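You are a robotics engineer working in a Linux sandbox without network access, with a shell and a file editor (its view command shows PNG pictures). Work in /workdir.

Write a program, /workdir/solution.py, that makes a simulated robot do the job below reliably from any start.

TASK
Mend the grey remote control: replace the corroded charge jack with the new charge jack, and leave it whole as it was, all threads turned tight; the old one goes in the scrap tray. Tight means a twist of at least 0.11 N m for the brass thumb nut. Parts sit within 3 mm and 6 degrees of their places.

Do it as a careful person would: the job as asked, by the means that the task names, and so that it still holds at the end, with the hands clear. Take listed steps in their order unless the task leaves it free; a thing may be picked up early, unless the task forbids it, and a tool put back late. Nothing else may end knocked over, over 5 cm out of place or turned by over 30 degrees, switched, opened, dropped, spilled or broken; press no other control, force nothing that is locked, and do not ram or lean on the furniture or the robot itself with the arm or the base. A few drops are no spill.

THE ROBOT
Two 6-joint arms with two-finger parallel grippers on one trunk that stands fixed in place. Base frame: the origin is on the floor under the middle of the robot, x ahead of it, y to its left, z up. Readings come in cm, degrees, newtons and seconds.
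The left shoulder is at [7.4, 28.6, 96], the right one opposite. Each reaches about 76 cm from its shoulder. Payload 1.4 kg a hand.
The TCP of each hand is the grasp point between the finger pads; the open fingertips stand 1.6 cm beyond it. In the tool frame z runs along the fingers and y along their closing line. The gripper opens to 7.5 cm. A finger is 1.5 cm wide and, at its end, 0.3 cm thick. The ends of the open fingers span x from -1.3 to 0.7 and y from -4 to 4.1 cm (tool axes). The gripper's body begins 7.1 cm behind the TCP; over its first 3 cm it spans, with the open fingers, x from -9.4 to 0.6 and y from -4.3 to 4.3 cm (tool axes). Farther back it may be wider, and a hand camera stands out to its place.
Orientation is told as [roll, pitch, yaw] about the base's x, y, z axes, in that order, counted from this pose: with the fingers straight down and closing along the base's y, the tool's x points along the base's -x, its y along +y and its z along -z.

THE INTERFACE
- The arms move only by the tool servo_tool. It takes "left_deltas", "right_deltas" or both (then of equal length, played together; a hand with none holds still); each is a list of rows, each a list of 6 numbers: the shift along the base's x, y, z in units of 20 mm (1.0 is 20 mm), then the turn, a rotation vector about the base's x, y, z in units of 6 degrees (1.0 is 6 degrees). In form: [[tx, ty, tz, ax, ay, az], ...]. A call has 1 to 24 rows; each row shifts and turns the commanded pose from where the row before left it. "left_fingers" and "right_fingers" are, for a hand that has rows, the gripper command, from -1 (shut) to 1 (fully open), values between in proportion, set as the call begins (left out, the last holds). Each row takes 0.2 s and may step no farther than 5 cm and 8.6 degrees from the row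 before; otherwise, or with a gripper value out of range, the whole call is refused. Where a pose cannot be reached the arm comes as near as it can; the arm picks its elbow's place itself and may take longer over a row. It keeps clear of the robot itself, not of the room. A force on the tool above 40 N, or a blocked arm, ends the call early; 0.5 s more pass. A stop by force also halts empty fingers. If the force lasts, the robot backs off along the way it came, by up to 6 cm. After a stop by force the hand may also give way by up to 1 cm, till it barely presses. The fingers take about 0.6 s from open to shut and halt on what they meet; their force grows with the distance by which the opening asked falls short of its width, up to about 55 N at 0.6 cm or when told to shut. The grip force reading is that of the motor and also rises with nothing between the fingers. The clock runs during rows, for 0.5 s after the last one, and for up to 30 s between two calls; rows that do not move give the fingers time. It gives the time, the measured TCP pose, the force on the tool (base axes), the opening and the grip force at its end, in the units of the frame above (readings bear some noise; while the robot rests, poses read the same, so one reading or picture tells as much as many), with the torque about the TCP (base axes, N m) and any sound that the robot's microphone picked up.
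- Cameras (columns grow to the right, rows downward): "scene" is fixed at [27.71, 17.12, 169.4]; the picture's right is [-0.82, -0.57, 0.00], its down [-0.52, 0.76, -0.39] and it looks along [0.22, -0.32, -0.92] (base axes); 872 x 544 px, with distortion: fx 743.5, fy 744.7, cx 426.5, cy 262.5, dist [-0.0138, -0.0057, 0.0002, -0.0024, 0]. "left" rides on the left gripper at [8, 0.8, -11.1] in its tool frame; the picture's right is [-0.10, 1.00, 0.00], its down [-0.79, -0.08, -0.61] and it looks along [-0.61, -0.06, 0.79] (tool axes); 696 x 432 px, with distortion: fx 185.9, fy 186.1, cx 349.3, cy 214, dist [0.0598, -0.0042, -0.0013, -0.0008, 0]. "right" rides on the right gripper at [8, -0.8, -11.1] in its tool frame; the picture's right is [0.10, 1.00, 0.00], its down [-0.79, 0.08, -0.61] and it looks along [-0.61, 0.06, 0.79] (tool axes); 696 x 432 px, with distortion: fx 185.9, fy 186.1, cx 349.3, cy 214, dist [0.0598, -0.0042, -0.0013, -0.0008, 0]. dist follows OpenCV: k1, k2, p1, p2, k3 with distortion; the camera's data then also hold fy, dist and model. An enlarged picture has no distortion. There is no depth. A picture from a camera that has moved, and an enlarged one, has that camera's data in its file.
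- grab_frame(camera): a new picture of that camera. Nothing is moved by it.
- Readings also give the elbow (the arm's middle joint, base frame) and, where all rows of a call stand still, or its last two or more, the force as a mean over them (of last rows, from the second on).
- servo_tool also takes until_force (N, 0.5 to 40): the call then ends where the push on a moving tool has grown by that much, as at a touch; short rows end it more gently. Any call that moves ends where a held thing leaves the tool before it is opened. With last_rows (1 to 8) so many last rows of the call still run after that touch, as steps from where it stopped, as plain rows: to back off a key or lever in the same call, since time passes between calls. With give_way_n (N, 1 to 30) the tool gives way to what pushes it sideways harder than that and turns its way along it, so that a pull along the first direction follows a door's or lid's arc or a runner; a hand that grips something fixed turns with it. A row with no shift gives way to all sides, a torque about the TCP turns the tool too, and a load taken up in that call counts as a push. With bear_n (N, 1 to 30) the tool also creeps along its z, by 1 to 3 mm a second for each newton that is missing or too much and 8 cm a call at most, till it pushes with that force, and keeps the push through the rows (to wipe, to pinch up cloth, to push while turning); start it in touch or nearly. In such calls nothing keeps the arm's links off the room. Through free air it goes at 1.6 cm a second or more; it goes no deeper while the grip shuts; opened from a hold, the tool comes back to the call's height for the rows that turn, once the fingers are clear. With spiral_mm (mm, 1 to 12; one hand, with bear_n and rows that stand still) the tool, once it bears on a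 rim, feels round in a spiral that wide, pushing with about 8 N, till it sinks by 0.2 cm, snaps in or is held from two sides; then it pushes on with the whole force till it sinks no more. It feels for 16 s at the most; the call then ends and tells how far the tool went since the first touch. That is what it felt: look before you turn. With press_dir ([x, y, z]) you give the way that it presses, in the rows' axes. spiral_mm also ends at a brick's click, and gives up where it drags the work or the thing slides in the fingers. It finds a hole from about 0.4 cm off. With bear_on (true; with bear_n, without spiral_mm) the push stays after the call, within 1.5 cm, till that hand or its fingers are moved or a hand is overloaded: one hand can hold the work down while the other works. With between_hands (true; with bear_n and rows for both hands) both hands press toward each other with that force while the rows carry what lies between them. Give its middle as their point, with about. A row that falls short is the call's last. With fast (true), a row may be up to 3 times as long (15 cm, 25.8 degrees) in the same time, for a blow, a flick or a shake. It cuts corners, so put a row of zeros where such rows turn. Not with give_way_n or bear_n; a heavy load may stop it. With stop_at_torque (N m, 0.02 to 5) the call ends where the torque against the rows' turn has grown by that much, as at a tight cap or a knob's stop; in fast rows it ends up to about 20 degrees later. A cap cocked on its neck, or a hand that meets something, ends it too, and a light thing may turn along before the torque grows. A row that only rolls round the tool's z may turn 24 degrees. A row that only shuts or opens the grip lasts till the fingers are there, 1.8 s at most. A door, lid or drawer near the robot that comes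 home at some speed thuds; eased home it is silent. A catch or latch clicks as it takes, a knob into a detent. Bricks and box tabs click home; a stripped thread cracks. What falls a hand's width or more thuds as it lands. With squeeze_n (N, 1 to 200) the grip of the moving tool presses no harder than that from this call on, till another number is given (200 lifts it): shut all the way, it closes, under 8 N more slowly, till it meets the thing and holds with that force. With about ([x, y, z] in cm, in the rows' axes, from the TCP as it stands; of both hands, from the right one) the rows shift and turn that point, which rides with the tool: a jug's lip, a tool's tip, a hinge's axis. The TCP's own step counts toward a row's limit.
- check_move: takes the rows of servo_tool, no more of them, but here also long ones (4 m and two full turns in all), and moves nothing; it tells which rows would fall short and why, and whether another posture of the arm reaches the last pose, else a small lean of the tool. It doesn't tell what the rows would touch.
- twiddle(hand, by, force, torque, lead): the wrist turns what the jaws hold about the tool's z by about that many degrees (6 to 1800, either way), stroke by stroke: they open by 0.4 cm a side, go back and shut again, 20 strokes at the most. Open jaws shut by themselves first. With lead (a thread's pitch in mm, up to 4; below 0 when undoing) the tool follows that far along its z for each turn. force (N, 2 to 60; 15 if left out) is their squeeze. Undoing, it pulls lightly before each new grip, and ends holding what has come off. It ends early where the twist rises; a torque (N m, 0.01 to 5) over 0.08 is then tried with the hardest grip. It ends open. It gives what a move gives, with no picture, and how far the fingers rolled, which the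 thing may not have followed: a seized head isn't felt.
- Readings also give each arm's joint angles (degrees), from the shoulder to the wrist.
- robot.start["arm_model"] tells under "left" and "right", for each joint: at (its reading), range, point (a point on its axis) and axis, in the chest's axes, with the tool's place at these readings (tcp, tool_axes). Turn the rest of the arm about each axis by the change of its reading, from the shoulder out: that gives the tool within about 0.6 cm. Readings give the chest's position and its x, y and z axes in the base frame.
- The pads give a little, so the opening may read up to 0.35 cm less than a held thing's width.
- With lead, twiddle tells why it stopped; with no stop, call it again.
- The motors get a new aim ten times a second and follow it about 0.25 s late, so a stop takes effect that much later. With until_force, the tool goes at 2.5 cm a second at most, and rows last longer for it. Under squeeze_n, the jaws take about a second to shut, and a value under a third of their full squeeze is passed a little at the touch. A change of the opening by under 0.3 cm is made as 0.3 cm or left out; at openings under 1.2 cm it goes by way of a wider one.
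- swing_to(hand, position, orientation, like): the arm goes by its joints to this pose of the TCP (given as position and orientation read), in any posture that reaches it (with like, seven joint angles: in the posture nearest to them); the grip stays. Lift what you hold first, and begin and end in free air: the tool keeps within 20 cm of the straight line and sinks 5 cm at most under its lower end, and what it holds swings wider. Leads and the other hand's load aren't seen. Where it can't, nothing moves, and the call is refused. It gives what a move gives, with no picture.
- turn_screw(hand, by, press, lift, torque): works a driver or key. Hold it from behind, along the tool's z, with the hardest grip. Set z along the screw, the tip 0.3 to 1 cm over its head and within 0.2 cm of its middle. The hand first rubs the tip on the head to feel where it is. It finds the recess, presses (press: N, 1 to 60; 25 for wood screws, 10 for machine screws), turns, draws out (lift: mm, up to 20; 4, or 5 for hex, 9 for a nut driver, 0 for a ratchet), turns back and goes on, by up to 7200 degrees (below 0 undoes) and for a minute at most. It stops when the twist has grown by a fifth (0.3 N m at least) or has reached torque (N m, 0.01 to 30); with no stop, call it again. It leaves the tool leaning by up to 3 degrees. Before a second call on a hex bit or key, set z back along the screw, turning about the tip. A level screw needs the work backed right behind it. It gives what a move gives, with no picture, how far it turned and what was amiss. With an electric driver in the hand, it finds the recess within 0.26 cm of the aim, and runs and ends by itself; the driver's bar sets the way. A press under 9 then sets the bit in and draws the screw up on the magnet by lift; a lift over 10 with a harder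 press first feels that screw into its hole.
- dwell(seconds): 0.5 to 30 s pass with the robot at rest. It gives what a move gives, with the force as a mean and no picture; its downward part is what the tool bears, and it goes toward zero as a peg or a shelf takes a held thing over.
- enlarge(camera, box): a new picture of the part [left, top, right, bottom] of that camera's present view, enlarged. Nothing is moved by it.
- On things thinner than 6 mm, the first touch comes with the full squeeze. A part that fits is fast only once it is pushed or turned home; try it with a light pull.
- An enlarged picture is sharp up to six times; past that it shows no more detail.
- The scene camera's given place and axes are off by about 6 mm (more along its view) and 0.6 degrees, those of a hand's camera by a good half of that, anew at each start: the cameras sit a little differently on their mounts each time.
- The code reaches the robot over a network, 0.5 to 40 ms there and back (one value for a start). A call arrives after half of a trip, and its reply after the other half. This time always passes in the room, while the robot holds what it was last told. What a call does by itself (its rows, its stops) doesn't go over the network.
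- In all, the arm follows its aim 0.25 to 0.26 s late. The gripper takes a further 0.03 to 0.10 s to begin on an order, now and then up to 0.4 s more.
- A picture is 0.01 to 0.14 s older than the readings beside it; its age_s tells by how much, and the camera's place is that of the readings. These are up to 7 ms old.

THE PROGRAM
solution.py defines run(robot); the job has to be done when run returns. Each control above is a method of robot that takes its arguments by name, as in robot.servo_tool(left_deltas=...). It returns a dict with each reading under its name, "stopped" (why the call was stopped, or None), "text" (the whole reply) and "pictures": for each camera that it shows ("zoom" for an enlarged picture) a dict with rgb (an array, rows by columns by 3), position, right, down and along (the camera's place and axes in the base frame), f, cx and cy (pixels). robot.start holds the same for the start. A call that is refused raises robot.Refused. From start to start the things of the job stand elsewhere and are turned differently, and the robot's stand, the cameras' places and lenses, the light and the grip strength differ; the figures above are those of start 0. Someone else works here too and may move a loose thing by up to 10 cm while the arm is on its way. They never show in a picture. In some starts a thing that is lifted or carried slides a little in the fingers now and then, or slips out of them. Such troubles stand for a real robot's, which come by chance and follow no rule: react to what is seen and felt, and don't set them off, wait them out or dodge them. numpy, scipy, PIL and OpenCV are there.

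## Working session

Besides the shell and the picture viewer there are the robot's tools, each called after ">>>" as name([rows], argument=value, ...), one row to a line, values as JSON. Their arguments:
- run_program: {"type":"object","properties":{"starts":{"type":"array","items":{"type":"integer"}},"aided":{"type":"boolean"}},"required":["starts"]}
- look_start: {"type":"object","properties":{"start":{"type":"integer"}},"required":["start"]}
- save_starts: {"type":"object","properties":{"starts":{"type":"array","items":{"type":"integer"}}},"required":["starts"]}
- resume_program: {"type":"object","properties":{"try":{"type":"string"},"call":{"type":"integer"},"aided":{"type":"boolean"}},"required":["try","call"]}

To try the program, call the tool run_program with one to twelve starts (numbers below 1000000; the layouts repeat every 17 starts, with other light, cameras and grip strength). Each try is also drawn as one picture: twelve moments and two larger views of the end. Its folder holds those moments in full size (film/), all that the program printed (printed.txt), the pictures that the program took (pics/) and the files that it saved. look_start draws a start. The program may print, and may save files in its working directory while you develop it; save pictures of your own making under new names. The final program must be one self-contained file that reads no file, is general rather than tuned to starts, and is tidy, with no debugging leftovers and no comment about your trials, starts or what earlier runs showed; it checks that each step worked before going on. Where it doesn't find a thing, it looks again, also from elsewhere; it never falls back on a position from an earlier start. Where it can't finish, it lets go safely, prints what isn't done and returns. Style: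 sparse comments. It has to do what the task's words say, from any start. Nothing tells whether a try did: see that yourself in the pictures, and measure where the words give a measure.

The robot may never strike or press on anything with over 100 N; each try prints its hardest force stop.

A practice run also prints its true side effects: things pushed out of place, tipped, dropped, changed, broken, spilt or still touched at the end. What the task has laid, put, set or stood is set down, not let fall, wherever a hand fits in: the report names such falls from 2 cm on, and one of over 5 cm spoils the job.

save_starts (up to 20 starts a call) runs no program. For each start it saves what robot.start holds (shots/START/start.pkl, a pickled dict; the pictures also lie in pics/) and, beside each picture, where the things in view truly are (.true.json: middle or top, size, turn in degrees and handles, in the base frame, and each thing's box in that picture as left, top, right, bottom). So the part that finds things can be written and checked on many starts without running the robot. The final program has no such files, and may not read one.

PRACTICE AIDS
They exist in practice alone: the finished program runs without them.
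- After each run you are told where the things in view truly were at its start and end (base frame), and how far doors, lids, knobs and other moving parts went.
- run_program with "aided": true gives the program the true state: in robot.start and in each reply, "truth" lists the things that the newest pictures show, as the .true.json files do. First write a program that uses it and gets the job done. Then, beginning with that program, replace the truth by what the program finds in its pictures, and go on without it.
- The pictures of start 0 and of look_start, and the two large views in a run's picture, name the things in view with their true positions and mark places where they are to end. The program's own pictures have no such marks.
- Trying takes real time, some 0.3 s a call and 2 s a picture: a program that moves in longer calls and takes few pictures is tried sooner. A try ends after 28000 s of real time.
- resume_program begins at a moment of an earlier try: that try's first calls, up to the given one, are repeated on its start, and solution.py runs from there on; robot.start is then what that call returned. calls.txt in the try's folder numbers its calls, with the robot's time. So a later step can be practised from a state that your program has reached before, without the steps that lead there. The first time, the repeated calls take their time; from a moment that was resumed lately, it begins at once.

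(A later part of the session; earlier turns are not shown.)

>>> run_program(starts=[205,300,301,302,303,304,305,306,307,308,311,315], aided=true)

```text
start 205: the program ran to its end; ended at 888 s after 550 calls; force stops 0; side effects: none; picture: runs/065_start205/film.png
truly, at the start (base frame, cm): yellow battery pack middle [31.9, 3.0, 81.5], turned -90.0 degrees; red pack clamp middle [31.9, -3.3, 82.4], turned -90.0 degrees; new charge jack middle [33.0, 15.9, 75.9], turned 126.0 degrees; brass thumb nut middle [31.9, -5.4, 83.2], turned -90.0 degrees; scrap tray top [23.2, 15.8, 75.6], turned -174.0 degrees; grey remote control middle [37.9, -1.2, 79.4], turned -90.0 degrees; scrap tray middle [23.2, 15.8, 76.1], turned -174.0 degrees; repair board middle [37.5, -3.2, 76.2], turned -90.0 degrees; red tape gun middle [57.3, 35.9, 76.9], turned 2.0 degrees
truly, at the end (base frame, cm): yellow battery pack middle [31.8, 2.9, 81.5], turned -90.0 degrees; red pack clamp middle [31.8, -3.4, 82.4], turned -90.0 degrees; new charge jack middle [31.9, 6.8, 79.2], turned -90.0 degrees; brass thumb nut middle [31.8, -5.5, 83.2], turned 2.0 degrees; corroded charge jack middle [22.9, 15.7, 76.3], turned -90.0 degrees; scrap tray top [23.2, 15.8, 75.6], turned -174.0 degrees; scrap tray middle [23.2, 15.8, 76.1], turned -174.0 degrees; brown carton right bottom flap middle [45.2, 54.5, 74.4], turned to -0.0 degrees (shut 90.0, open 0.0); brown carton back bottom flap middle [44.8, 57.5, 75.1], turned to 0.0 degrees (shut 90.0, open 0.0); orange t-shirt middle [55.8, -47.6, 77.7], its own corners (two of the hem, then the upper outer ends) [[57.8, -53.1, 74.3], [54.1, -47.7, 74.1], [57.5, -38.3, 74.1], [60.7, -45.5, 74.1]], the middle of its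 top edge [57.5, -43.7, 79.3], 17% lying open; red tape gun middle [57.3, 35.9, 76.9], turned 2.0 degrees; grey remote control middle [37.8, -1.3, 79.4], turned -90.0 degrees; brown carton right wall middle [53.0, 54.5, 74.4], turned to 2.0 degrees (shut 90.0, open 0.0); repair board middle [37.4, -3.2, 76.2], turned -90.0 degrees; brown carton back wall middle [53.0, 57.5, 75.1], turned to 178.0 degrees (shut 90.0, open 0.0); brown carton right top flap middle [60.7, 54.5, 74.4], turned to -0.0 degrees (shut 90.0, open 0.0)
truly, parts that move: brown carton right bottom flap turns from 90 (shut) to 0 (open) degrees: -0 at the start, -0 to -0 on the way, -0 at the end; brown carton back bottom flap turns from 90 (shut) to 0 (open) degrees: 0 at the start, 0 to 0 on the way, 0 at the end; brown carton right wall turns from 90 (shut) to 0 (open) degrees: 2 at the start, 2 to 2 on the way, 2 at the end; brown carton back wall turns from 90 (shut) to 0 (open) degrees: 178 at the start, 178 to 178 on the way, 178 at the end; brown carton right top flap turns from 90 (shut) to 0 (open) degrees: -0 at the start, -0 to -0 on the way, -0 at the end
0@0 1@43 2@154 3@176 4@224 5@270 6@331 7@366 8@402 9@547 real 1260s

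start 300: the program ran to its end; ended at 900 s after 575 calls; force stops 0; side effects: none; picture: runs/065_start300/film.png
truly, at the start (base frame, cm): yellow battery pack middle [41.9, -7.1, 81.5], turned -90.0 degrees; red pack clamp middle [41.9, -13.3, 82.4], turned -90.0 degrees; new charge jack middle [50.3, 1.2, 75.9], turned 93.0 degrees; brass thumb nut middle [41.9, -15.4, 83.2], turned -90.0 degrees; scrap tray top [52.0, 8.3, 75.6], turned -90.0 degrees; grey remote control middle [47.9, -11.2, 79.4], turned -90.0 degrees; repair board middle [47.5, -13.2, 76.2], turned -90.0 degrees; scrap tray middle [52.0, 8.3, 76.1], turned -90.0 degrees
truly, at the end (base frame, cm): yellow battery pack middle [41.8, -7.1, 81.5], turned -90.0 degrees; red pack clamp middle [41.8, -13.4, 82.4], turned -91.0 degrees; new charge jack middle [41.9, -3.2, 79.2], turned -90.0 degrees; brass thumb nut middle [41.8, -15.5, 83.2], turned 100.0 degrees; corroded charge jack middle [52.0, 7.9, 76.3], turned -90.0 degrees; scrap tray top [52.0, 8.3, 75.6], turned -90.0 degrees; brown carton right bottom flap middle [55.3, 44.5, 74.4], turned to -0.0 degrees (shut 90.0, open 0.0); brown carton back bottom flap middle [54.9, 47.5, 75.1], turned to 0.0 degrees (shut 90.0, open 0.0); grey remote control middle [47.8, -11.3, 79.4], turned -90.0 degrees; repair board middle [47.4, -13.2, 76.2], turned -90.0 degrees; brown carton right wall middle [63.0, 44.5, 74.4], turned to 2.0 degrees (shut 90.0, open 0.0); brown carton back wall middle [63.0, 47.5, 75.1], turned to 178.0 degrees (shut 90.0, open 0.0); brown carton front bottom flap middle [54.9, 61.5, 74.2], turned to 0.0 degrees (shut 90.0, open 0.0); scrap tray middle [52.0, 8.3, 76.1], turned -90.0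 degrees; brown carton left bottom flap middle [55.3, 64.5, 74.8], turned to 0.0 degrees (shut 90.0, open 0.0); red tape gun middle [67.4, 25.9, 76.9], turned 2.0 degrees
truly, parts that move: brown carton right bottom flap turns from 90 (shut) to 0 (open) degrees: -0 at the start, -0 to -0 on the way, -0 at the end; brown carton back bottom flap turns from 90 (shut) to 0 (open) degrees: 0 at the start, 0 to 0 on the way, 0 at the end; brown carton right wall turns from 90 (shut) to 0 (open) degrees: 2 at the start, 2 to 2 on the way, 2 at the end; brown carton back wall turns from 90 (shut) to 0 (open) degrees: 178 at the start, 178 to 178 on the way, 178 at the end; brown carton front bottom flap turns from 90 (shut) to 0 (open) degrees: 0 at the start, 0 to 0 on the way, 0 at the end; brown carton left bottom flap turns from 90 (shut) to 0 (open) degrees: 0 at the start, 0 to 0 on the way, 0 at the end; brown carton right top flap turns from 90 (shut) to 0 (open) degrees: -0 at the start, -0 to -0 on the way, -0 at the end
0@0 1@22 2@142 3@164 4@213 5@253 6@322 7@361 8@394 9@573 real 1268s

start 301: the program ran to its end; ended at 878 s after 560 calls; force stops 0; side effects: none; picture: runs/065_start301/film.png
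truly, at the start (base frame, cm): yellow battery pack middle [41.9, -2.0, 81.5], turned -90.0 degrees; red pack clamp middle [41.9, -8.3, 82.4], turned -90.0 degrees; new charge jack middle [48.7, 6.3, 75.9], turned 10.0 degrees; brass thumb nut middle [41.9, -10.4, 83.2], turned -90.0 degrees; scrap tray top [37.0, 13.0, 75.6], turned -29.0 degrees; scrap tray middle [37.0, 13.0, 76.1], turned -29.0 degrees; grey remote control middle [47.9, -6.2, 79.4], turned -90.0 degrees; repair board middle [47.5, -8.2, 76.2], turned -90.0 degrees
truly, at the end (base frame, cm): yellow battery pack middle [41.8, -2.0, 81.5], turned -90.0 degrees; red pack clamp middle [41.8, -8.3, 82.4], turned -91.0 degrees; new charge jack middle [41.8, 1.9, 79.2], turned -90.0 degrees; brass thumb nut middle [41.8, -10.4, 83.2], turned 11.0 degrees; corroded charge jack middle [36.6, 12.4, 76.3], turned -90.0 degrees; scrap tray top [37.0, 13.0, 75.6], turned -29.0 degrees; scrap tray middle [37.0, 13.0, 76.1], turned -29.0 degrees; grey remote control middle [47.9, -6.2, 79.4], turned -90.0 degrees; brown carton right bottom flap middle [55.2, 49.5, 74.4], turned to -0.0 degrees (shut 90.0, open 0.0); repair board middle [47.5, -8.2, 76.2], turned -90.0 degrees; brown carton back bottom flap middle [54.8, 52.5, 75.1], turned to 0.0 degrees (shut 90.0, open 0.0); orange t-shirt middle [65.8, -52.6, 77.7], its own corners (two of the hem, then the upper outer ends) [[67.8, -58.1, 74.3], [64.1, -52.7, 74.1], [67.5, -43.3, 74.1], [70.7, -50.5, 74.1]], the middle of its top edge [67.5, -48.7, 79.3], 17% lying open; brown carton right wall middle [63.0, 49.5, 74.4], turned to 2.0 degrees (shut 90.0, open 0.0)
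truly, parts that move: brown carton right bottom flap turns from 90 (shut) to 0 (open) degrees: -0 at the start, -0 to -0 on the way, -0 at the end; brown carton back bottom flap turns from 90 (shut) to 0 (open) degrees: 0 at the start, 0 to 0 on the way, 0 at the end; brown carton right wall turns from 90 (shut) to 0 (open) degrees: 2 at the start, 2 to 2 on the way, 2 at the end; brown carton back wall turns from 90 (shut) to 0 (open) degrees: 178 at the start, 178 to 178 on the way, 178 at the end; brown carton right top flap turns from 90 (shut) to 0 (open) degrees: -0 at the start, -0 to -0 on the way, -0 at the end; brown carton back top flap turns from 90 (shut) to 0 (open) degrees: 0 at the start, 0 to 0 on the way, 0 at the end
0@0 1@22 2@134 3@159 4@204 5@245 6@318 7@364 8@403 9@558 real 1229s

start 302: the program ran to its end; ended at 852 s after 521 calls; force stops 0; side effects: none; picture: runs/065_start302/film.png
truly, at the start (base frame, cm): yellow battery pack middle [36.9, -7.1, 81.5], turned -90.0 degrees; red pack clamp middle [36.9, -13.3, 82.4], turned -90.0 degrees; new charge jack middle [38.8, 5.7, 75.9], turned 141.0 degrees; brass thumb nut middle [36.9, -15.4, 83.2], turned -90.0 degrees; corroded charge jack middle [36.9, -3.1, 79.2], turned -90.0 degrees; scrap tray top [47.0, 8.3, 75.6], turned -90.0 degrees; grey remote control middle [42.9, -11.2, 79.4], turned -90.0 degrees; repair board middle [42.5, -13.2, 76.2], turned -90.0 degrees; scrap tray middle [47.0, 8.3, 76.1], turned -90.0 degrees
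truly, at the end (base frame, cm): yellow battery pack middle [36.8, -7.1, 81.5], turned -90.0 degrees; red pack clamp middle [36.7, -13.4, 82.4], turned -91.0 degrees; new charge jack middle [36.8, -3.2, 79.2], turned -90.0 degrees; brass thumb nut middle [36.7, -15.5, 83.2], turned -14.0 degrees; corroded charge jack middle [47.1, 7.7, 76.3], turned -89.0 degrees; scrap tray top [47.0, 8.3, 75.6], turned -90.0 degrees; brown carton right bottom flap middle [50.3, 44.5, 74.4], turned to -0.0 degrees (shut 90.0, open 0.0); brown carton back bottom flap middle [49.9, 47.5, 75.1], turned to 0.0 degrees (shut 90.0, open 0.0); grey remote control middle [42.8, -11.3, 79.4], turned -90.0 degrees; repair board middle [42.4, -13.2, 76.2], turned -90.0 degrees; brown carton right wall middle [58.0, 44.5, 74.4], turned to 2.0 degrees (shut 90.0, open 0.0); brown carton back wall middle [58.0, 47.5, 75.1], turned to 178.0 degrees (shut 90.0, open 0.0); brown carton front bottom flap middle [49.9, 61.5, 74.2], turned to 0.0 degrees (shut 90.0, open 0.0); brown carton left bottom flap middle [50.3, 64.5, 74.8], turned to 0.0 degrees (shut 90.0, open 0.0); scrap tray middle [47.0, 8.3, 76.1], turned -90.0 degrees; red tape gun middle [62.4, 25.9, 76.9], turned 2.0 degrees
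truly, parts that move: brown carton right bottom flap turns from 90 (shut) to 0 (open) degrees: -0 at the start, -0 to -0 on the way, -0 at the end; brown carton back bottom flap turns from 90 (shut) to 0 (open) degrees: 0 at the start, 0 to 0 on the way, 0 at the end; brown carton right wall turns from 90 (shut) to 0 (open) degrees: 2 at the start, 2 to 2 on the way, 2 at the end; brown carton back wall turns from 90 (shut) to 0 (open) degrees: 178 at the start, 178 to 178 on the way, 178 at the end; brown carton front bottom flap turns from 90 (shut) to 0 (open) degrees: 0 at the start, 0 to 0 on the way, 0 at the end; brown carton left bottom flap turns from 90 (shut) to 0 (open) degrees: 0 at the start, 0 to 0 on the way, 0 at the end; brown carton back top flap turns from 90 (shut) to 0 (open) degrees: 0 at the start, 0 to 0 on the way, 0 at the end
0@0 1@22 2@130 3@155 4@199 5@238 6@305 7@337 8@372 9@518 real 1212s

start 303: the program ran to its end; ended at 827 s after 510 calls; force stops 1, the hardest at 40 N; side effects: none; picture: runs/065_start303/film.png
truly, at the start (base frame, cm): yellow battery pack middle [41.9, 8.0, 81.5], turned -90.0 degrees; red pack clamp middle [41.9, 1.7, 82.4], turned -90.0 degrees; new charge jack middle [37.1, 21.2, 75.9], turned 23.0 degrees; brass thumb nut middle [41.9, -0.4, 83.2], turned -90.0 degrees; scrap tray top [52.0, 23.3, 75.6], turned -90.0 degrees; scrap tray middle [52.0, 23.3, 76.1], turned -90.0 degrees; grey remote control middle [47.9, 3.8, 79.4], turned -90.0 degrees; repair board middle [47.5, 1.8, 76.2], turned -90.0 degrees
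truly, at the end (base frame, cm): yellow battery pack middle [41.8, 7.9, 81.5], turned -90.0 degrees; red pack clamp middle [41.8, 1.7, 82.4], turned -90.0 degrees; new charge jack middle [41.8, 11.8, 79.2], turned -90.0 degrees; brass thumb nut middle [41.8, -0.5, 83.2], turned -39.0 degrees; corroded charge jack middle [51.9, 22.7, 76.3], turned -89.0 degrees; scrap tray top [52.0, 23.3, 75.6], turned -90.0 degrees; scrap tray middle [52.0, 23.3, 76.1], turned -90.0 degrees; brown carton right bottom flap middle [55.2, 59.5, 74.4], turned to -0.0 degrees (shut 90.0, open 0.0); grey remote control middle [47.8, 3.7, 79.4], turned -90.0 degrees; brown carton back bottom flap middle [54.8, 62.5, 75.1], turned to 0.0 degrees (shut 90.0, open 0.0); orange t-shirt middle [65.8, -42.6, 77.7], its own corners (two of the hem, then the upper outer ends) [[67.8, -48.1, 74.3], [64.1, -42.7, 74.1], [67.5, -33.3, 74.1], [70.7, -40.5, 74.1]], the middle of its top edge [67.5, -38.7, 79.3], 17% lying open
truly, parts that move: brown carton right bottom flap turns from 90 (shut) to 0 (open) degrees: -0 at the start, -0 to -0 on the way, -0 at the end; brown carton back bottom flap turns from 90 (shut) to 0 (open) degrees: 0 at the start, 0 to 0 on the way, 0 at the end; brown carton right wall turns from 90 (shut) to 0 (open) degrees: 2 at the start, 2 to 2 on the way, 2 at the end; brown carton back wall turns from 90 (shut) to 0 (open) degrees: 178 at the start, 178 to 178 on the way, 178 at the end; brown carton right top flap turns from 90 (shut) to 0 (open) degrees: -0 at the start, -0 to -0 on the way, -0 at the end
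0@0 1@22 2@134 3@159 4@200 5@246 6@288 7@322 8@358 9@508 real 1195s

start 304: the program ran to its end; ended at 875 s after 538 calls; force stops 0; side effects: none; picture: runs/065_start304/film.png
truly, at the start (base frame, cm): yellow battery pack middle [36.9, -7.1, 81.5], turned -90.0 degrees; red pack clamp middle [36.9, -13.3, 82.4], turned -90.0 degrees; new charge jack middle [31.1, -12.3, 75.9], turned 162.0 degrees; brass thumb nut middle [36.9, -15.4, 83.2], turned -90.0 degrees; scrap tray top [47.0, 8.3, 75.6], turned -90.0 degrees; grey remote control middle [42.9, -11.2, 79.4], turned -90.0 degrees; repair board middle [42.5, -13.2, 76.2], turned -90.0 degrees; scrap tray middle [47.0, 8.3, 76.1], turned -90.0 degrees
truly, at the end (base frame, cm): yellow battery pack middle [36.7, -7.2, 81.5], turned -90.0 degrees; red pack clamp middle [36.7, -13.4, 82.4], turned -89.0 degrees; new charge jack middle [36.8, -3.2, 79.2], turned -90.0 degrees; brass thumb nut middle [36.7, -15.5, 83.2], turned -43.0 degrees; corroded charge jack middle [47.1, 7.4, 76.3], turned -90.0 degrees; scrap tray top [47.0, 8.3, 75.6], turned -90.0 degrees; brown carton right bottom flap middle [50.3, 44.5, 74.4], turned to -0.0 degrees (shut 90.0, open 0.0); brown carton back bottom flap middle [49.9, 47.5, 75.1], turned to 0.0 degrees (shut 90.0, open 0.0); grey remote control middle [42.7, -11.4, 79.4], turned -90.0 degrees; repair board middle [42.4, -13.2, 76.2], turned -90.0 degrees; brown carton right wall middle [58.0, 44.5, 74.4], turned to 2.0 degrees (shut 90.0, open 0.0); brown carton back wall middle [58.0, 47.5, 75.1], turned to 178.0 degrees (shut 90.0, open 0.0); brown carton front bottom flap middle [49.9, 61.5, 74.2], turned to 0.0 degrees (shut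 90.0, open 0.0); scrap tray middle [47.0, 8.3, 76.1], turned -90.0 degrees; brown carton left bottom flap middle [50.3, 64.5, 74.8], turned to 0.0 degrees (shut 90.0, open 0.0); red tape gun middle [62.4, 25.9, 76.9], turned 2.0 degrees
truly, parts that move: brown carton right bottom flap turns from 90 (shut) to 0 (open) degrees: -0 at the start, -0 to -0 on the way, -0 at the end; brown carton back bottom flap turns from 90 (shut) to 0 (open) degrees: 0 at the start, 0 to 0 on the way, 0 at the end; brown carton right wall turns from 90 (shut) to 0 (open) degrees: 2 at the start, 2 to 2 on the way, 2 at the end; brown carton back wall turns from 90 (shut) to 0 (open) degrees: 178 at the start, 178 to 178 on the way, 178 at the end; brown carton front bottom flap turns from 90 (shut) to 0 (open) degrees: 0 at the start, 0 to 0 on the way, 0 at the end; brown carton left bottom flap turns from 90 (shut) to 0 (open) degrees: 0 at the start, 0 to 0 on the way, 0 at the end; brown carton right top flap turns from 90 (shut) to 0 (open) degrees: -0 at the start, -0 to -0 on the way, -0 at the end
0@0 1@22 2@127 3@149 4@194 5@235 6@307 7@344 8@388 9@535 real 1209s

start 305: the program ran to its end; ended at 856 s after 547 calls; force stops 0; side effects: none; picture: runs/065_start305/film.png
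truly, at the start (base frame, cm): yellow battery pack middle [46.9, 2.9, 81.5], turned -90.0 degrees; red pack clamp middle [46.9, -3.3, 82.4], turned -90.0 degrees; new charge jack middle [41.2, 10.8, 75.9], turned -104.0 degrees; brass thumb nut middle [46.9, -5.4, 83.2], turned -90.0 degrees; scrap tray top [57.0, 18.3, 75.6], turned -90.0 degrees; grey remote control middle [52.9, -1.2, 79.4], turned -90.0 degrees; repair board middle [52.5, -3.2, 76.2], turned -90.0 degrees; scrap tray middle [57.0, 18.3, 76.1], turned -90.0 degrees
truly, at the end (base frame, cm): yellow battery pack middle [46.8, 2.8, 81.5], turned -90.0 degrees; red pack clamp middle [46.7, -3.5, 82.4], turned -90.0 degrees; new charge jack middle [46.8, 6.8, 79.2], turned -90.0 degrees; brass thumb nut middle [46.8, -5.5, 83.2], turned -53.0 degrees; corroded charge jack middle [56.9, 17.6, 76.3], turned -90.0 degrees; scrap tray top [57.0, 18.3, 75.6], turned -90.0 degrees; brown carton right bottom flap middle [60.3, 54.5, 74.4], turned to -0.0 degrees (shut 90.0, open 0.0); scrap tray middle [57.0, 18.3, 76.1], turned -90.0 degrees; brown carton back bottom flap middle [59.9, 57.5, 75.1], turned to 0.0 degrees (shut 90.0, open 0.0); brown carton right wall middle [68.0, 54.5, 74.4], turned to 2.0 degrees (shut 90.0, open 0.0)
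truly, parts that move: brown carton right bottom flap turns from 90 (shut) to 0 (open) degrees: -0 at the start, -0 to -0 on the way, -0 at the end; brown carton back bottom flap turns from 90 (shut) to 0 (open) degrees: 0 at the start, 0 to 0 on the way, 0 at the end; brown carton right wall turns from 90 (shut) to 0 (open) degrees: 2 at the start, 2 to 2 on the way, 2 at the end; brown carton back wall turns from 90 (shut) to 0 (open) degrees: 178 at the start, 178 to 178 on the way, 178 at the end; brown carton right top flap turns from 90 (shut) to 0 (open) degrees: -0 at the start, -0 to -0 on the way, -0 at the end
0@0 1@22 2@150 3@176 4@221 5@265 6@310 7@355 8@395 9@545 real 1203s

start 306: the program ran to its end; ended at 737 s after 461 calls; force stops 1, the hardest at 40 N; side effects: none; picture: runs/065_start306/film.png
truly, at the start (base frame, cm): yellow battery pack middle [46.9, -7.0, 81.5], turned -90.0 degrees; red pack clamp middle [46.9, -13.3, 82.4], turned -90.0 degrees; new charge jack middle [43.1, 4.7, 75.9], turned 171.0 degrees; brass thumb nut middle [46.9, -15.4, 83.2], turned -90.0 degrees; scrap tray top [53.6, 10.2, 75.6], turned 58.0 degrees; grey remote control middle [52.9, -11.2, 79.4], turned -90.0 degrees; repair board middle [52.5, -13.2, 76.2], turned -90.0 degrees; scrap tray middle [53.6, 10.2, 76.1], turned 58.0 degrees
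truly, at the end (base frame, cm): yellow battery pack middle [47.9, 8.2, 76.6], turned -59.0 degrees; red pack clamp middle [42.3, -31.8, 76.1], turned -90.0 degrees; new charge jack middle [46.8, -3.0, 79.2], turned -89.0 degrees; brass thumb nut middle [52.4, -32.9, 75.9], turned 51.0 degrees; corroded charge jack middle [54.3, 10.3, 76.3], turned -90.0 degrees; scrap tray top [54.4, 10.7, 75.6], turned 56.0 degrees; grey remote control middle [52.8, -11.1, 79.4], turned -90.0 degrees; scrap tray middle [54.4, 10.7, 76.1], turned 56.0 degrees; repair board middle [52.5, -13.2, 76.2], turned -90.0 degrees; repair leaflet middle [79.4, -8.0, 87.3], turned -88.0 degrees; red tape gun middle [72.3, 25.9, 76.9], turned 2.0 degrees
truly, parts that move: brown carton right bottom flap turns from 90 (shut) to 0 (open) degrees: -0 at the start, -0 to -0 on the way, -0 at the end; brown carton back bottom flap turns from 90 (shut) to 0 (open) degrees: 0 at the start, 0 to 0 on the way, 0 at the end; brown carton right wall turns from 90 (shut) to 0 (open) degrees: 2 at the start, 2 to 2 on the way, 2 at the end; brown carton back wall turns from 90 (shut) to 0 (open) degrees: 178 at the start, 178 to 178 on the way, 178 at the end; brown carton right top flap turns from 90 (shut) to 0 (open) degrees: -0 at the start, -0 to -0 on the way, -0 at the end
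0@0 1@23 2@142 3@173 4@215 5@264 6@331 [345 the fingers missed the battery pack] [372 the fingers missed the battery pack] [395 the fingers missed the battery pack] [420 the fingers missed the battery pack] [449 the fingers missed the battery pack] [461 the battery pack lies where no hand gets at it] GAVE UP real 1013s

start 307: the program ran to its end; ended at 846 s after 522 calls; force stops 0; side effects: none; picture: runs/065_start307/film.png
truly, at the start (base frame, cm): yellow battery pack middle [31.9, 3.0, 81.5], turned -90.0 degrees; red pack clamp middle [31.9, -3.3, 82.4], turned -90.0 degrees; new charge jack middle [33.0, 15.9, 75.9], turned 126.0 degrees; brass thumb nut middle [31.9, -5.4, 83.2], turned -90.0 degrees; scrap tray top [23.2, 15.8, 75.6], turned -174.0 degrees; grey remote control middle [37.9, -1.2, 79.4], turned -90.0 degrees; scrap tray middle [23.2, 15.8, 76.1], turned -174.0 degrees; repair board middle [37.5, -3.2, 76.2], turned -90.0 degrees; red tape gun middle [57.3, 35.9, 76.9], turned 2.0 degrees
truly, at the end (base frame, cm): yellow battery pack middle [31.9, 3.0, 81.5], turned -90.0 degrees; red pack clamp middle [31.9, -3.2, 82.4], turned -91.0 degrees; new charge jack middle [31.9, 7.0, 79.2], turned -90.0 degrees; brass thumb nut middle [31.8, -5.3, 83.2], turned 5.0 degrees; corroded charge jack middle [23.0, 15.8, 76.3], turned -89.0 degrees; scrap tray top [23.2, 15.8, 75.6], turned -174.0 degrees; scrap tray middle [23.2, 15.8, 76.1], turned -174.0 degrees; brown carton right bottom flap middle [45.2, 54.5, 74.4], turned to -0.0 degrees (shut 90.0, open 0.0); orange t-shirt middle [55.8, -47.6, 77.7], its own corners (two of the hem, then the upper outer ends) [[57.8, -53.1, 74.3], [54.1, -47.7, 74.1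], [57.5, -38.3, 74.1], [60.7, -45.5, 74.1]], the middle of its top edge [57.5, -43.7, 79.3], 17% lying open; brown carton back bottom flap middle [44.8, 57.5, 75.1], turned to 0.0 degrees (shut 90.0, open 0.0); red tape gun middle [57.3, 35.9, 76.9], turned 2.0 degrees; brown carton right wall middle [53.0, 54.5, 74.4], turned to 2.0 degrees (shut 90.0, open 0.0); grey remote control middle [37.9, -1.2, 79.4], turned -90.0 degrees; repair board middle [37.5, -3.2, 76.2], turned -90.0 degrees; brown carton back wall middle [53.0, 57.5, 75.1], turned to 178.0 degrees (shut 90.0, open 0.0); blue lead middle [52.6, -64.5, 74.3]
truly, parts that move: brown carton right bottom flap turns from 90 (shut) to 0 (open) degrees: -0 at the start, -0 to -0 on the way, -0 at the end; brown carton back bottom flap turns from 90 (shut) to 0 (open) degrees: 0 at the start, 0 to 0 on the way, 0 at the end; brown carton right wall turns from 90 (shut) to 0 (open) degrees: 2 at the start, 2 to 2 on the way, 2 at the end; brown carton back wall turns from 90 (shut) to 0 (open) degrees: 178 at the start, 178 to 178 on the way, 178 at the end; brown carton right top flap turns from 90 (shut) to 0 (open) degrees: -0 at the start, -0 to -0 on the way, -0 at the end; brown carton front bottom flap turns from 90 (shut) to 0 (open) degrees: 0 at the start, 0 to 0 on the way, 0 at the end
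0@0 1@22 2@132 3@160 4@203 5@246 6@309 7@346 8@379 9@519 real 1231s

start 308: the program ran to its end; ended at 899 s after 550 calls; force stops 0; side effects: none; picture: runs/065_start308/film.png
truly, at the start (base frame, cm): yellow battery pack middle [36.9, 3.0, 81.5], turned -90.0 degrees; red pack clamp middle [36.9, -3.3, 82.4], turned -90.0 degrees; new charge jack middle [31.3, -0.1, 75.9], turned 54.0 degrees; brass thumb nut middle [36.9, -5.4, 83.2], turned -90.0 degrees; scrap tray top [47.0, 18.3, 75.6], turned -90.0 degrees; grey remote control middle [42.9, -1.2, 79.4], turned -90.0 degrees; repair board middle [42.5, -3.2, 76.2], turned -90.0 degrees; scrap tray middle [47.0, 18.3, 76.1], turned -90.0 degrees
truly, at the end (base frame, cm): yellow battery pack middle [36.8, 2.8, 81.5], turned -90.0 degrees; red pack clamp middle [36.8, -3.4, 82.4], turned -91.0 degrees; new charge jack middle [36.8, 6.8, 79.2], turned -90.0 degrees; brass thumb nut middle [36.8, -5.5, 83.2], turned 17.0 degrees; corroded charge jack middle [47.0, 17.7, 76.3], turned -90.0 degrees; scrap tray top [47.0, 18.3, 75.6], turned -90.0 degrees; scrap tray middle [47.0, 18.3, 76.1], turned -90.0 degrees; brown carton right bottom flap middle [50.2, 54.5, 74.4], turned to -0.0 degrees (shut 90.0, open 0.0); orange t-shirt middle [60.8, -47.6, 77.7], its own corners (two of the hem, then the upper outer ends) [[62.8, -53.1, 74.3], [59.1, -47.7, 74.1], [62.5, -38.3, 74.1], [65.7, -45.5, 74.1]], the middle of its top edge [62.5, -43.7, 79.3], 17% lying open; brown carton back bottom flap middle [49.8, 57.5, 75.1], turned to 0.0 degrees (shut 90.0, open 0.0); grey remote control middle [42.8, -1.3, 79.4], turned -90.0 degrees; repair board middle [42.4, -3.2,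 76.2], turned -90.0 degrees; red tape gun middle [62.3, 35.9, 76.9], turned 2.0 degrees; brown carton right wall middle [58.0, 54.5, 74.4], turned to 2.0 degrees (shut 90.0, open 0.0); brown carton back wall middle [58.0, 57.5, 75.1], turned to 178.0 degrees (shut 90.0, open 0.0); blue lead middle [57.6, -64.5, 74.3]
truly, parts that move: brown carton right bottom flap turns from 90 (shut) to 0 (open) degrees: -0 at the start, -0 to -0 on the way, -0 at the end; brown carton back bottom flap turns from 90 (shut) to 0 (open) degrees: 0 at the start, 0 to 0 on the way, 0 at the end; brown carton right wall turns from 90 (shut) to 0 (open) degrees: 2 at the start, 2 to 2 on the way, 2 at the end; brown carton back wall turns from 90 (shut) to 0 (open) degrees: 178 at the start, 178 to 178 on the way, 178 at the end
0@0 1@22 2@133 3@160 4@204 5@249 6@314 7@346 8@381 9@548 real 1278s

start 311: the program ran to its end; ended at 907 s after 568 calls; force stops 1, the hardest at 40 N; side effects: none; picture: runs/065_start311/film.png
truly, at the start (base frame, cm): yellow battery pack middle [46.9, -7.0, 81.5], turned -90.0 degrees; red pack clamp middle [46.9, -13.3, 82.4], turned -90.0 degrees; new charge jack middle [41.2, -3.4, 75.9], turned -146.0 degrees; brass thumb nut middle [46.9, -15.4, 83.2], turned -90.0 degrees; scrap tray top [54.9, 10.0, 75.6], turned -103.0 degrees; scrap tray middle [54.9, 10.0, 76.1], turned -103.0 degrees; grey remote control middle [52.9, -11.2, 79.4], turned -90.0 degrees; repair board middle [52.5, -13.2, 76.2], turned -90.0 degrees
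truly, at the end (base frame, cm): yellow battery pack middle [46.8, -7.2, 81.5], turned -90.0 degrees; red pack clamp middle [46.7, -13.5, 82.4], turned -90.0 degrees; new charge jack middle [46.8, -3.2, 79.2], turned -90.0 degrees; brass thumb nut middle [46.8, -15.5, 83.2], turned 94.0 degrees; corroded charge jack middle [54.9, 10.1, 76.3], turned -89.0 degrees; scrap tray top [54.9, 10.0, 75.6], turned -103.0 degrees; grey remote control middle [52.8, -11.3, 79.4], turned -90.0 degrees; repair board middle [52.4, -13.2, 76.2], turned -90.0 degrees; brown carton right bottom flap middle [60.2, 44.5, 74.4], turned to -0.0 degrees (shut 90.0, open 0.0); brown carton back bottom flap middle [59.8, 47.5, 75.1], turned to 0.0 degrees (shut 90.0, open 0.0); scrap tray middle [54.9, 10.0, 76.1], turned -103.0 degrees
truly, parts that move: brown carton right bottom flap turns from 90 (shut) to 0 (open) degrees: -0 at the start, -0 to -0 on the way, -0 at the end; brown carton back bottom flap turns from 90 (shut) to 0 (open) degrees: 0 at the start, 0 to 0 on the way, 0 at the end; brown carton right wall turns from 90 (shut) to 0 (open) degrees: 2 at the start, 2 to 2 on the way, 2 at the end; brown carton back wall turns from 90 (shut) to 0 (open) degrees: 178 at the start, 178 to 178 on the way, 178 at the end; brown carton right top flap turns from 90 (shut) to 0 (open) degrees: -0 at the start, -0 to -0 on the way, -0 at the end
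0@0 1@25 2@146 3@168 4@210 5@254 6@325 7@361 8@395 9@566 real 1263s

start 315: the program ran to its end; ended at 927 s after 581 calls; force stops 0; side effects: none; picture: runs/065_start315/film.png
truly, at the start (base frame, cm): yellow battery pack middle [41.9, 8.0, 81.5], turned -90.0 degrees; red pack clamp middle [41.9, 1.7, 82.4], turned -90.0 degrees; new charge jack middle [36.9, 10.7, 75.9], turned -84.0 degrees; brass thumb nut middle [41.9, -0.4, 83.2], turned -90.0 degrees; scrap tray top [44.9, 26.5, 75.6], turned 45.0 degrees; scrap tray middle [44.9, 26.5, 76.1], turned 45.0 degrees; grey remote control middle [47.9, 3.8, 79.4], turned -90.0 degrees; repair board middle [47.5, 1.8, 76.2], turned -90.0 degrees; orange t-shirt middle [65.8, -42.6, 77.7], its own corners (two of the hem, then the upper outer ends) [[67.8, -48.1, 74.3], [64.1, -42.7, 74.1], [67.5, -33.3, 74.1], [70.7, -40.5, 74.1]], the middle of its top edge [67.5, -38.7, 79.3], 17% lying open
truly, at the end (base frame, cm): yellow battery pack middle [41.8, 8.1, 81.5], turned -90.0 degrees; red pack clamp middle [41.8, 1.8, 82.4], turned -90.0 degrees; new charge jack middle [41.8, 12.0, 79.2], turned -90.0 degrees; brass thumb nut middle [41.8, -0.3, 83.2], turned -64.0 degrees; corroded charge jack middle [45.2, 26.4, 76.3], turned -90.0 degrees; scrap tray top [44.9, 26.5, 75.6], turned 45.0 degrees; scrap tray middle [44.9, 26.5, 76.1], turned 45.0 degrees; orange t-shirt middle [65.8, -42.6, 77.7], its own corners (two of the hem, then the upper outer ends) [[67.8, -48.1, 74.3], [64.1, -42.7, 74.1], [67.5, -33.3, 74.1], [70.7, -40.5, 74.1]], the middle of its top edge [67.5, -38.7, 79.3], 17% lying open; grey remote control middle [47.8, 3.9, 79.4], turned -90.0 degrees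; brown carton right bottom flap middle [55.2, 59.5, 74.4], turned to -0.0 degrees (shut 90.0, open 0.0); brown carton back bottom flap middle [54.8, 62.5, 75.1], turned to 0.0 degrees (shut 90.0, open 0.0); repair board middle [47.5, 1.9, 76.2], turned -90.0 degrees; blue lead middle [62.6, -59.5, 74.3]
truly, parts that move: brown carton right bottom flap turns from 90 (shut) to 0 (open) degrees: -0 at the start, -0 to -0 on the way, -0 at the end; brown carton back bottom flap turns from 90 (shut) to 0 (open) degrees: 0 at the start, 0 to 0 on the way, 0 at the end; brown carton right wall turns from 90 (shut) to 0 (open) degrees: 2 at the start, 2 to 2 on the way, 2 at the end; brown carton back wall turns from 90 (shut) to 0 (open) degrees: 178 at the start, 178 to 178 on the way, 178 at the end; brown carton right top flap turns from 90 (shut) to 0 (open) degrees: -0 at the start, -0 to -0 on the way, -0 at the end
0@0 1@22 2@129 3@152 4@195 [238 the corroded jack does not lie in the tray] [263 the corroded jack does not lie in the tray] 5@292 6@359 7@395 8@430 9@579 real 1272s
```

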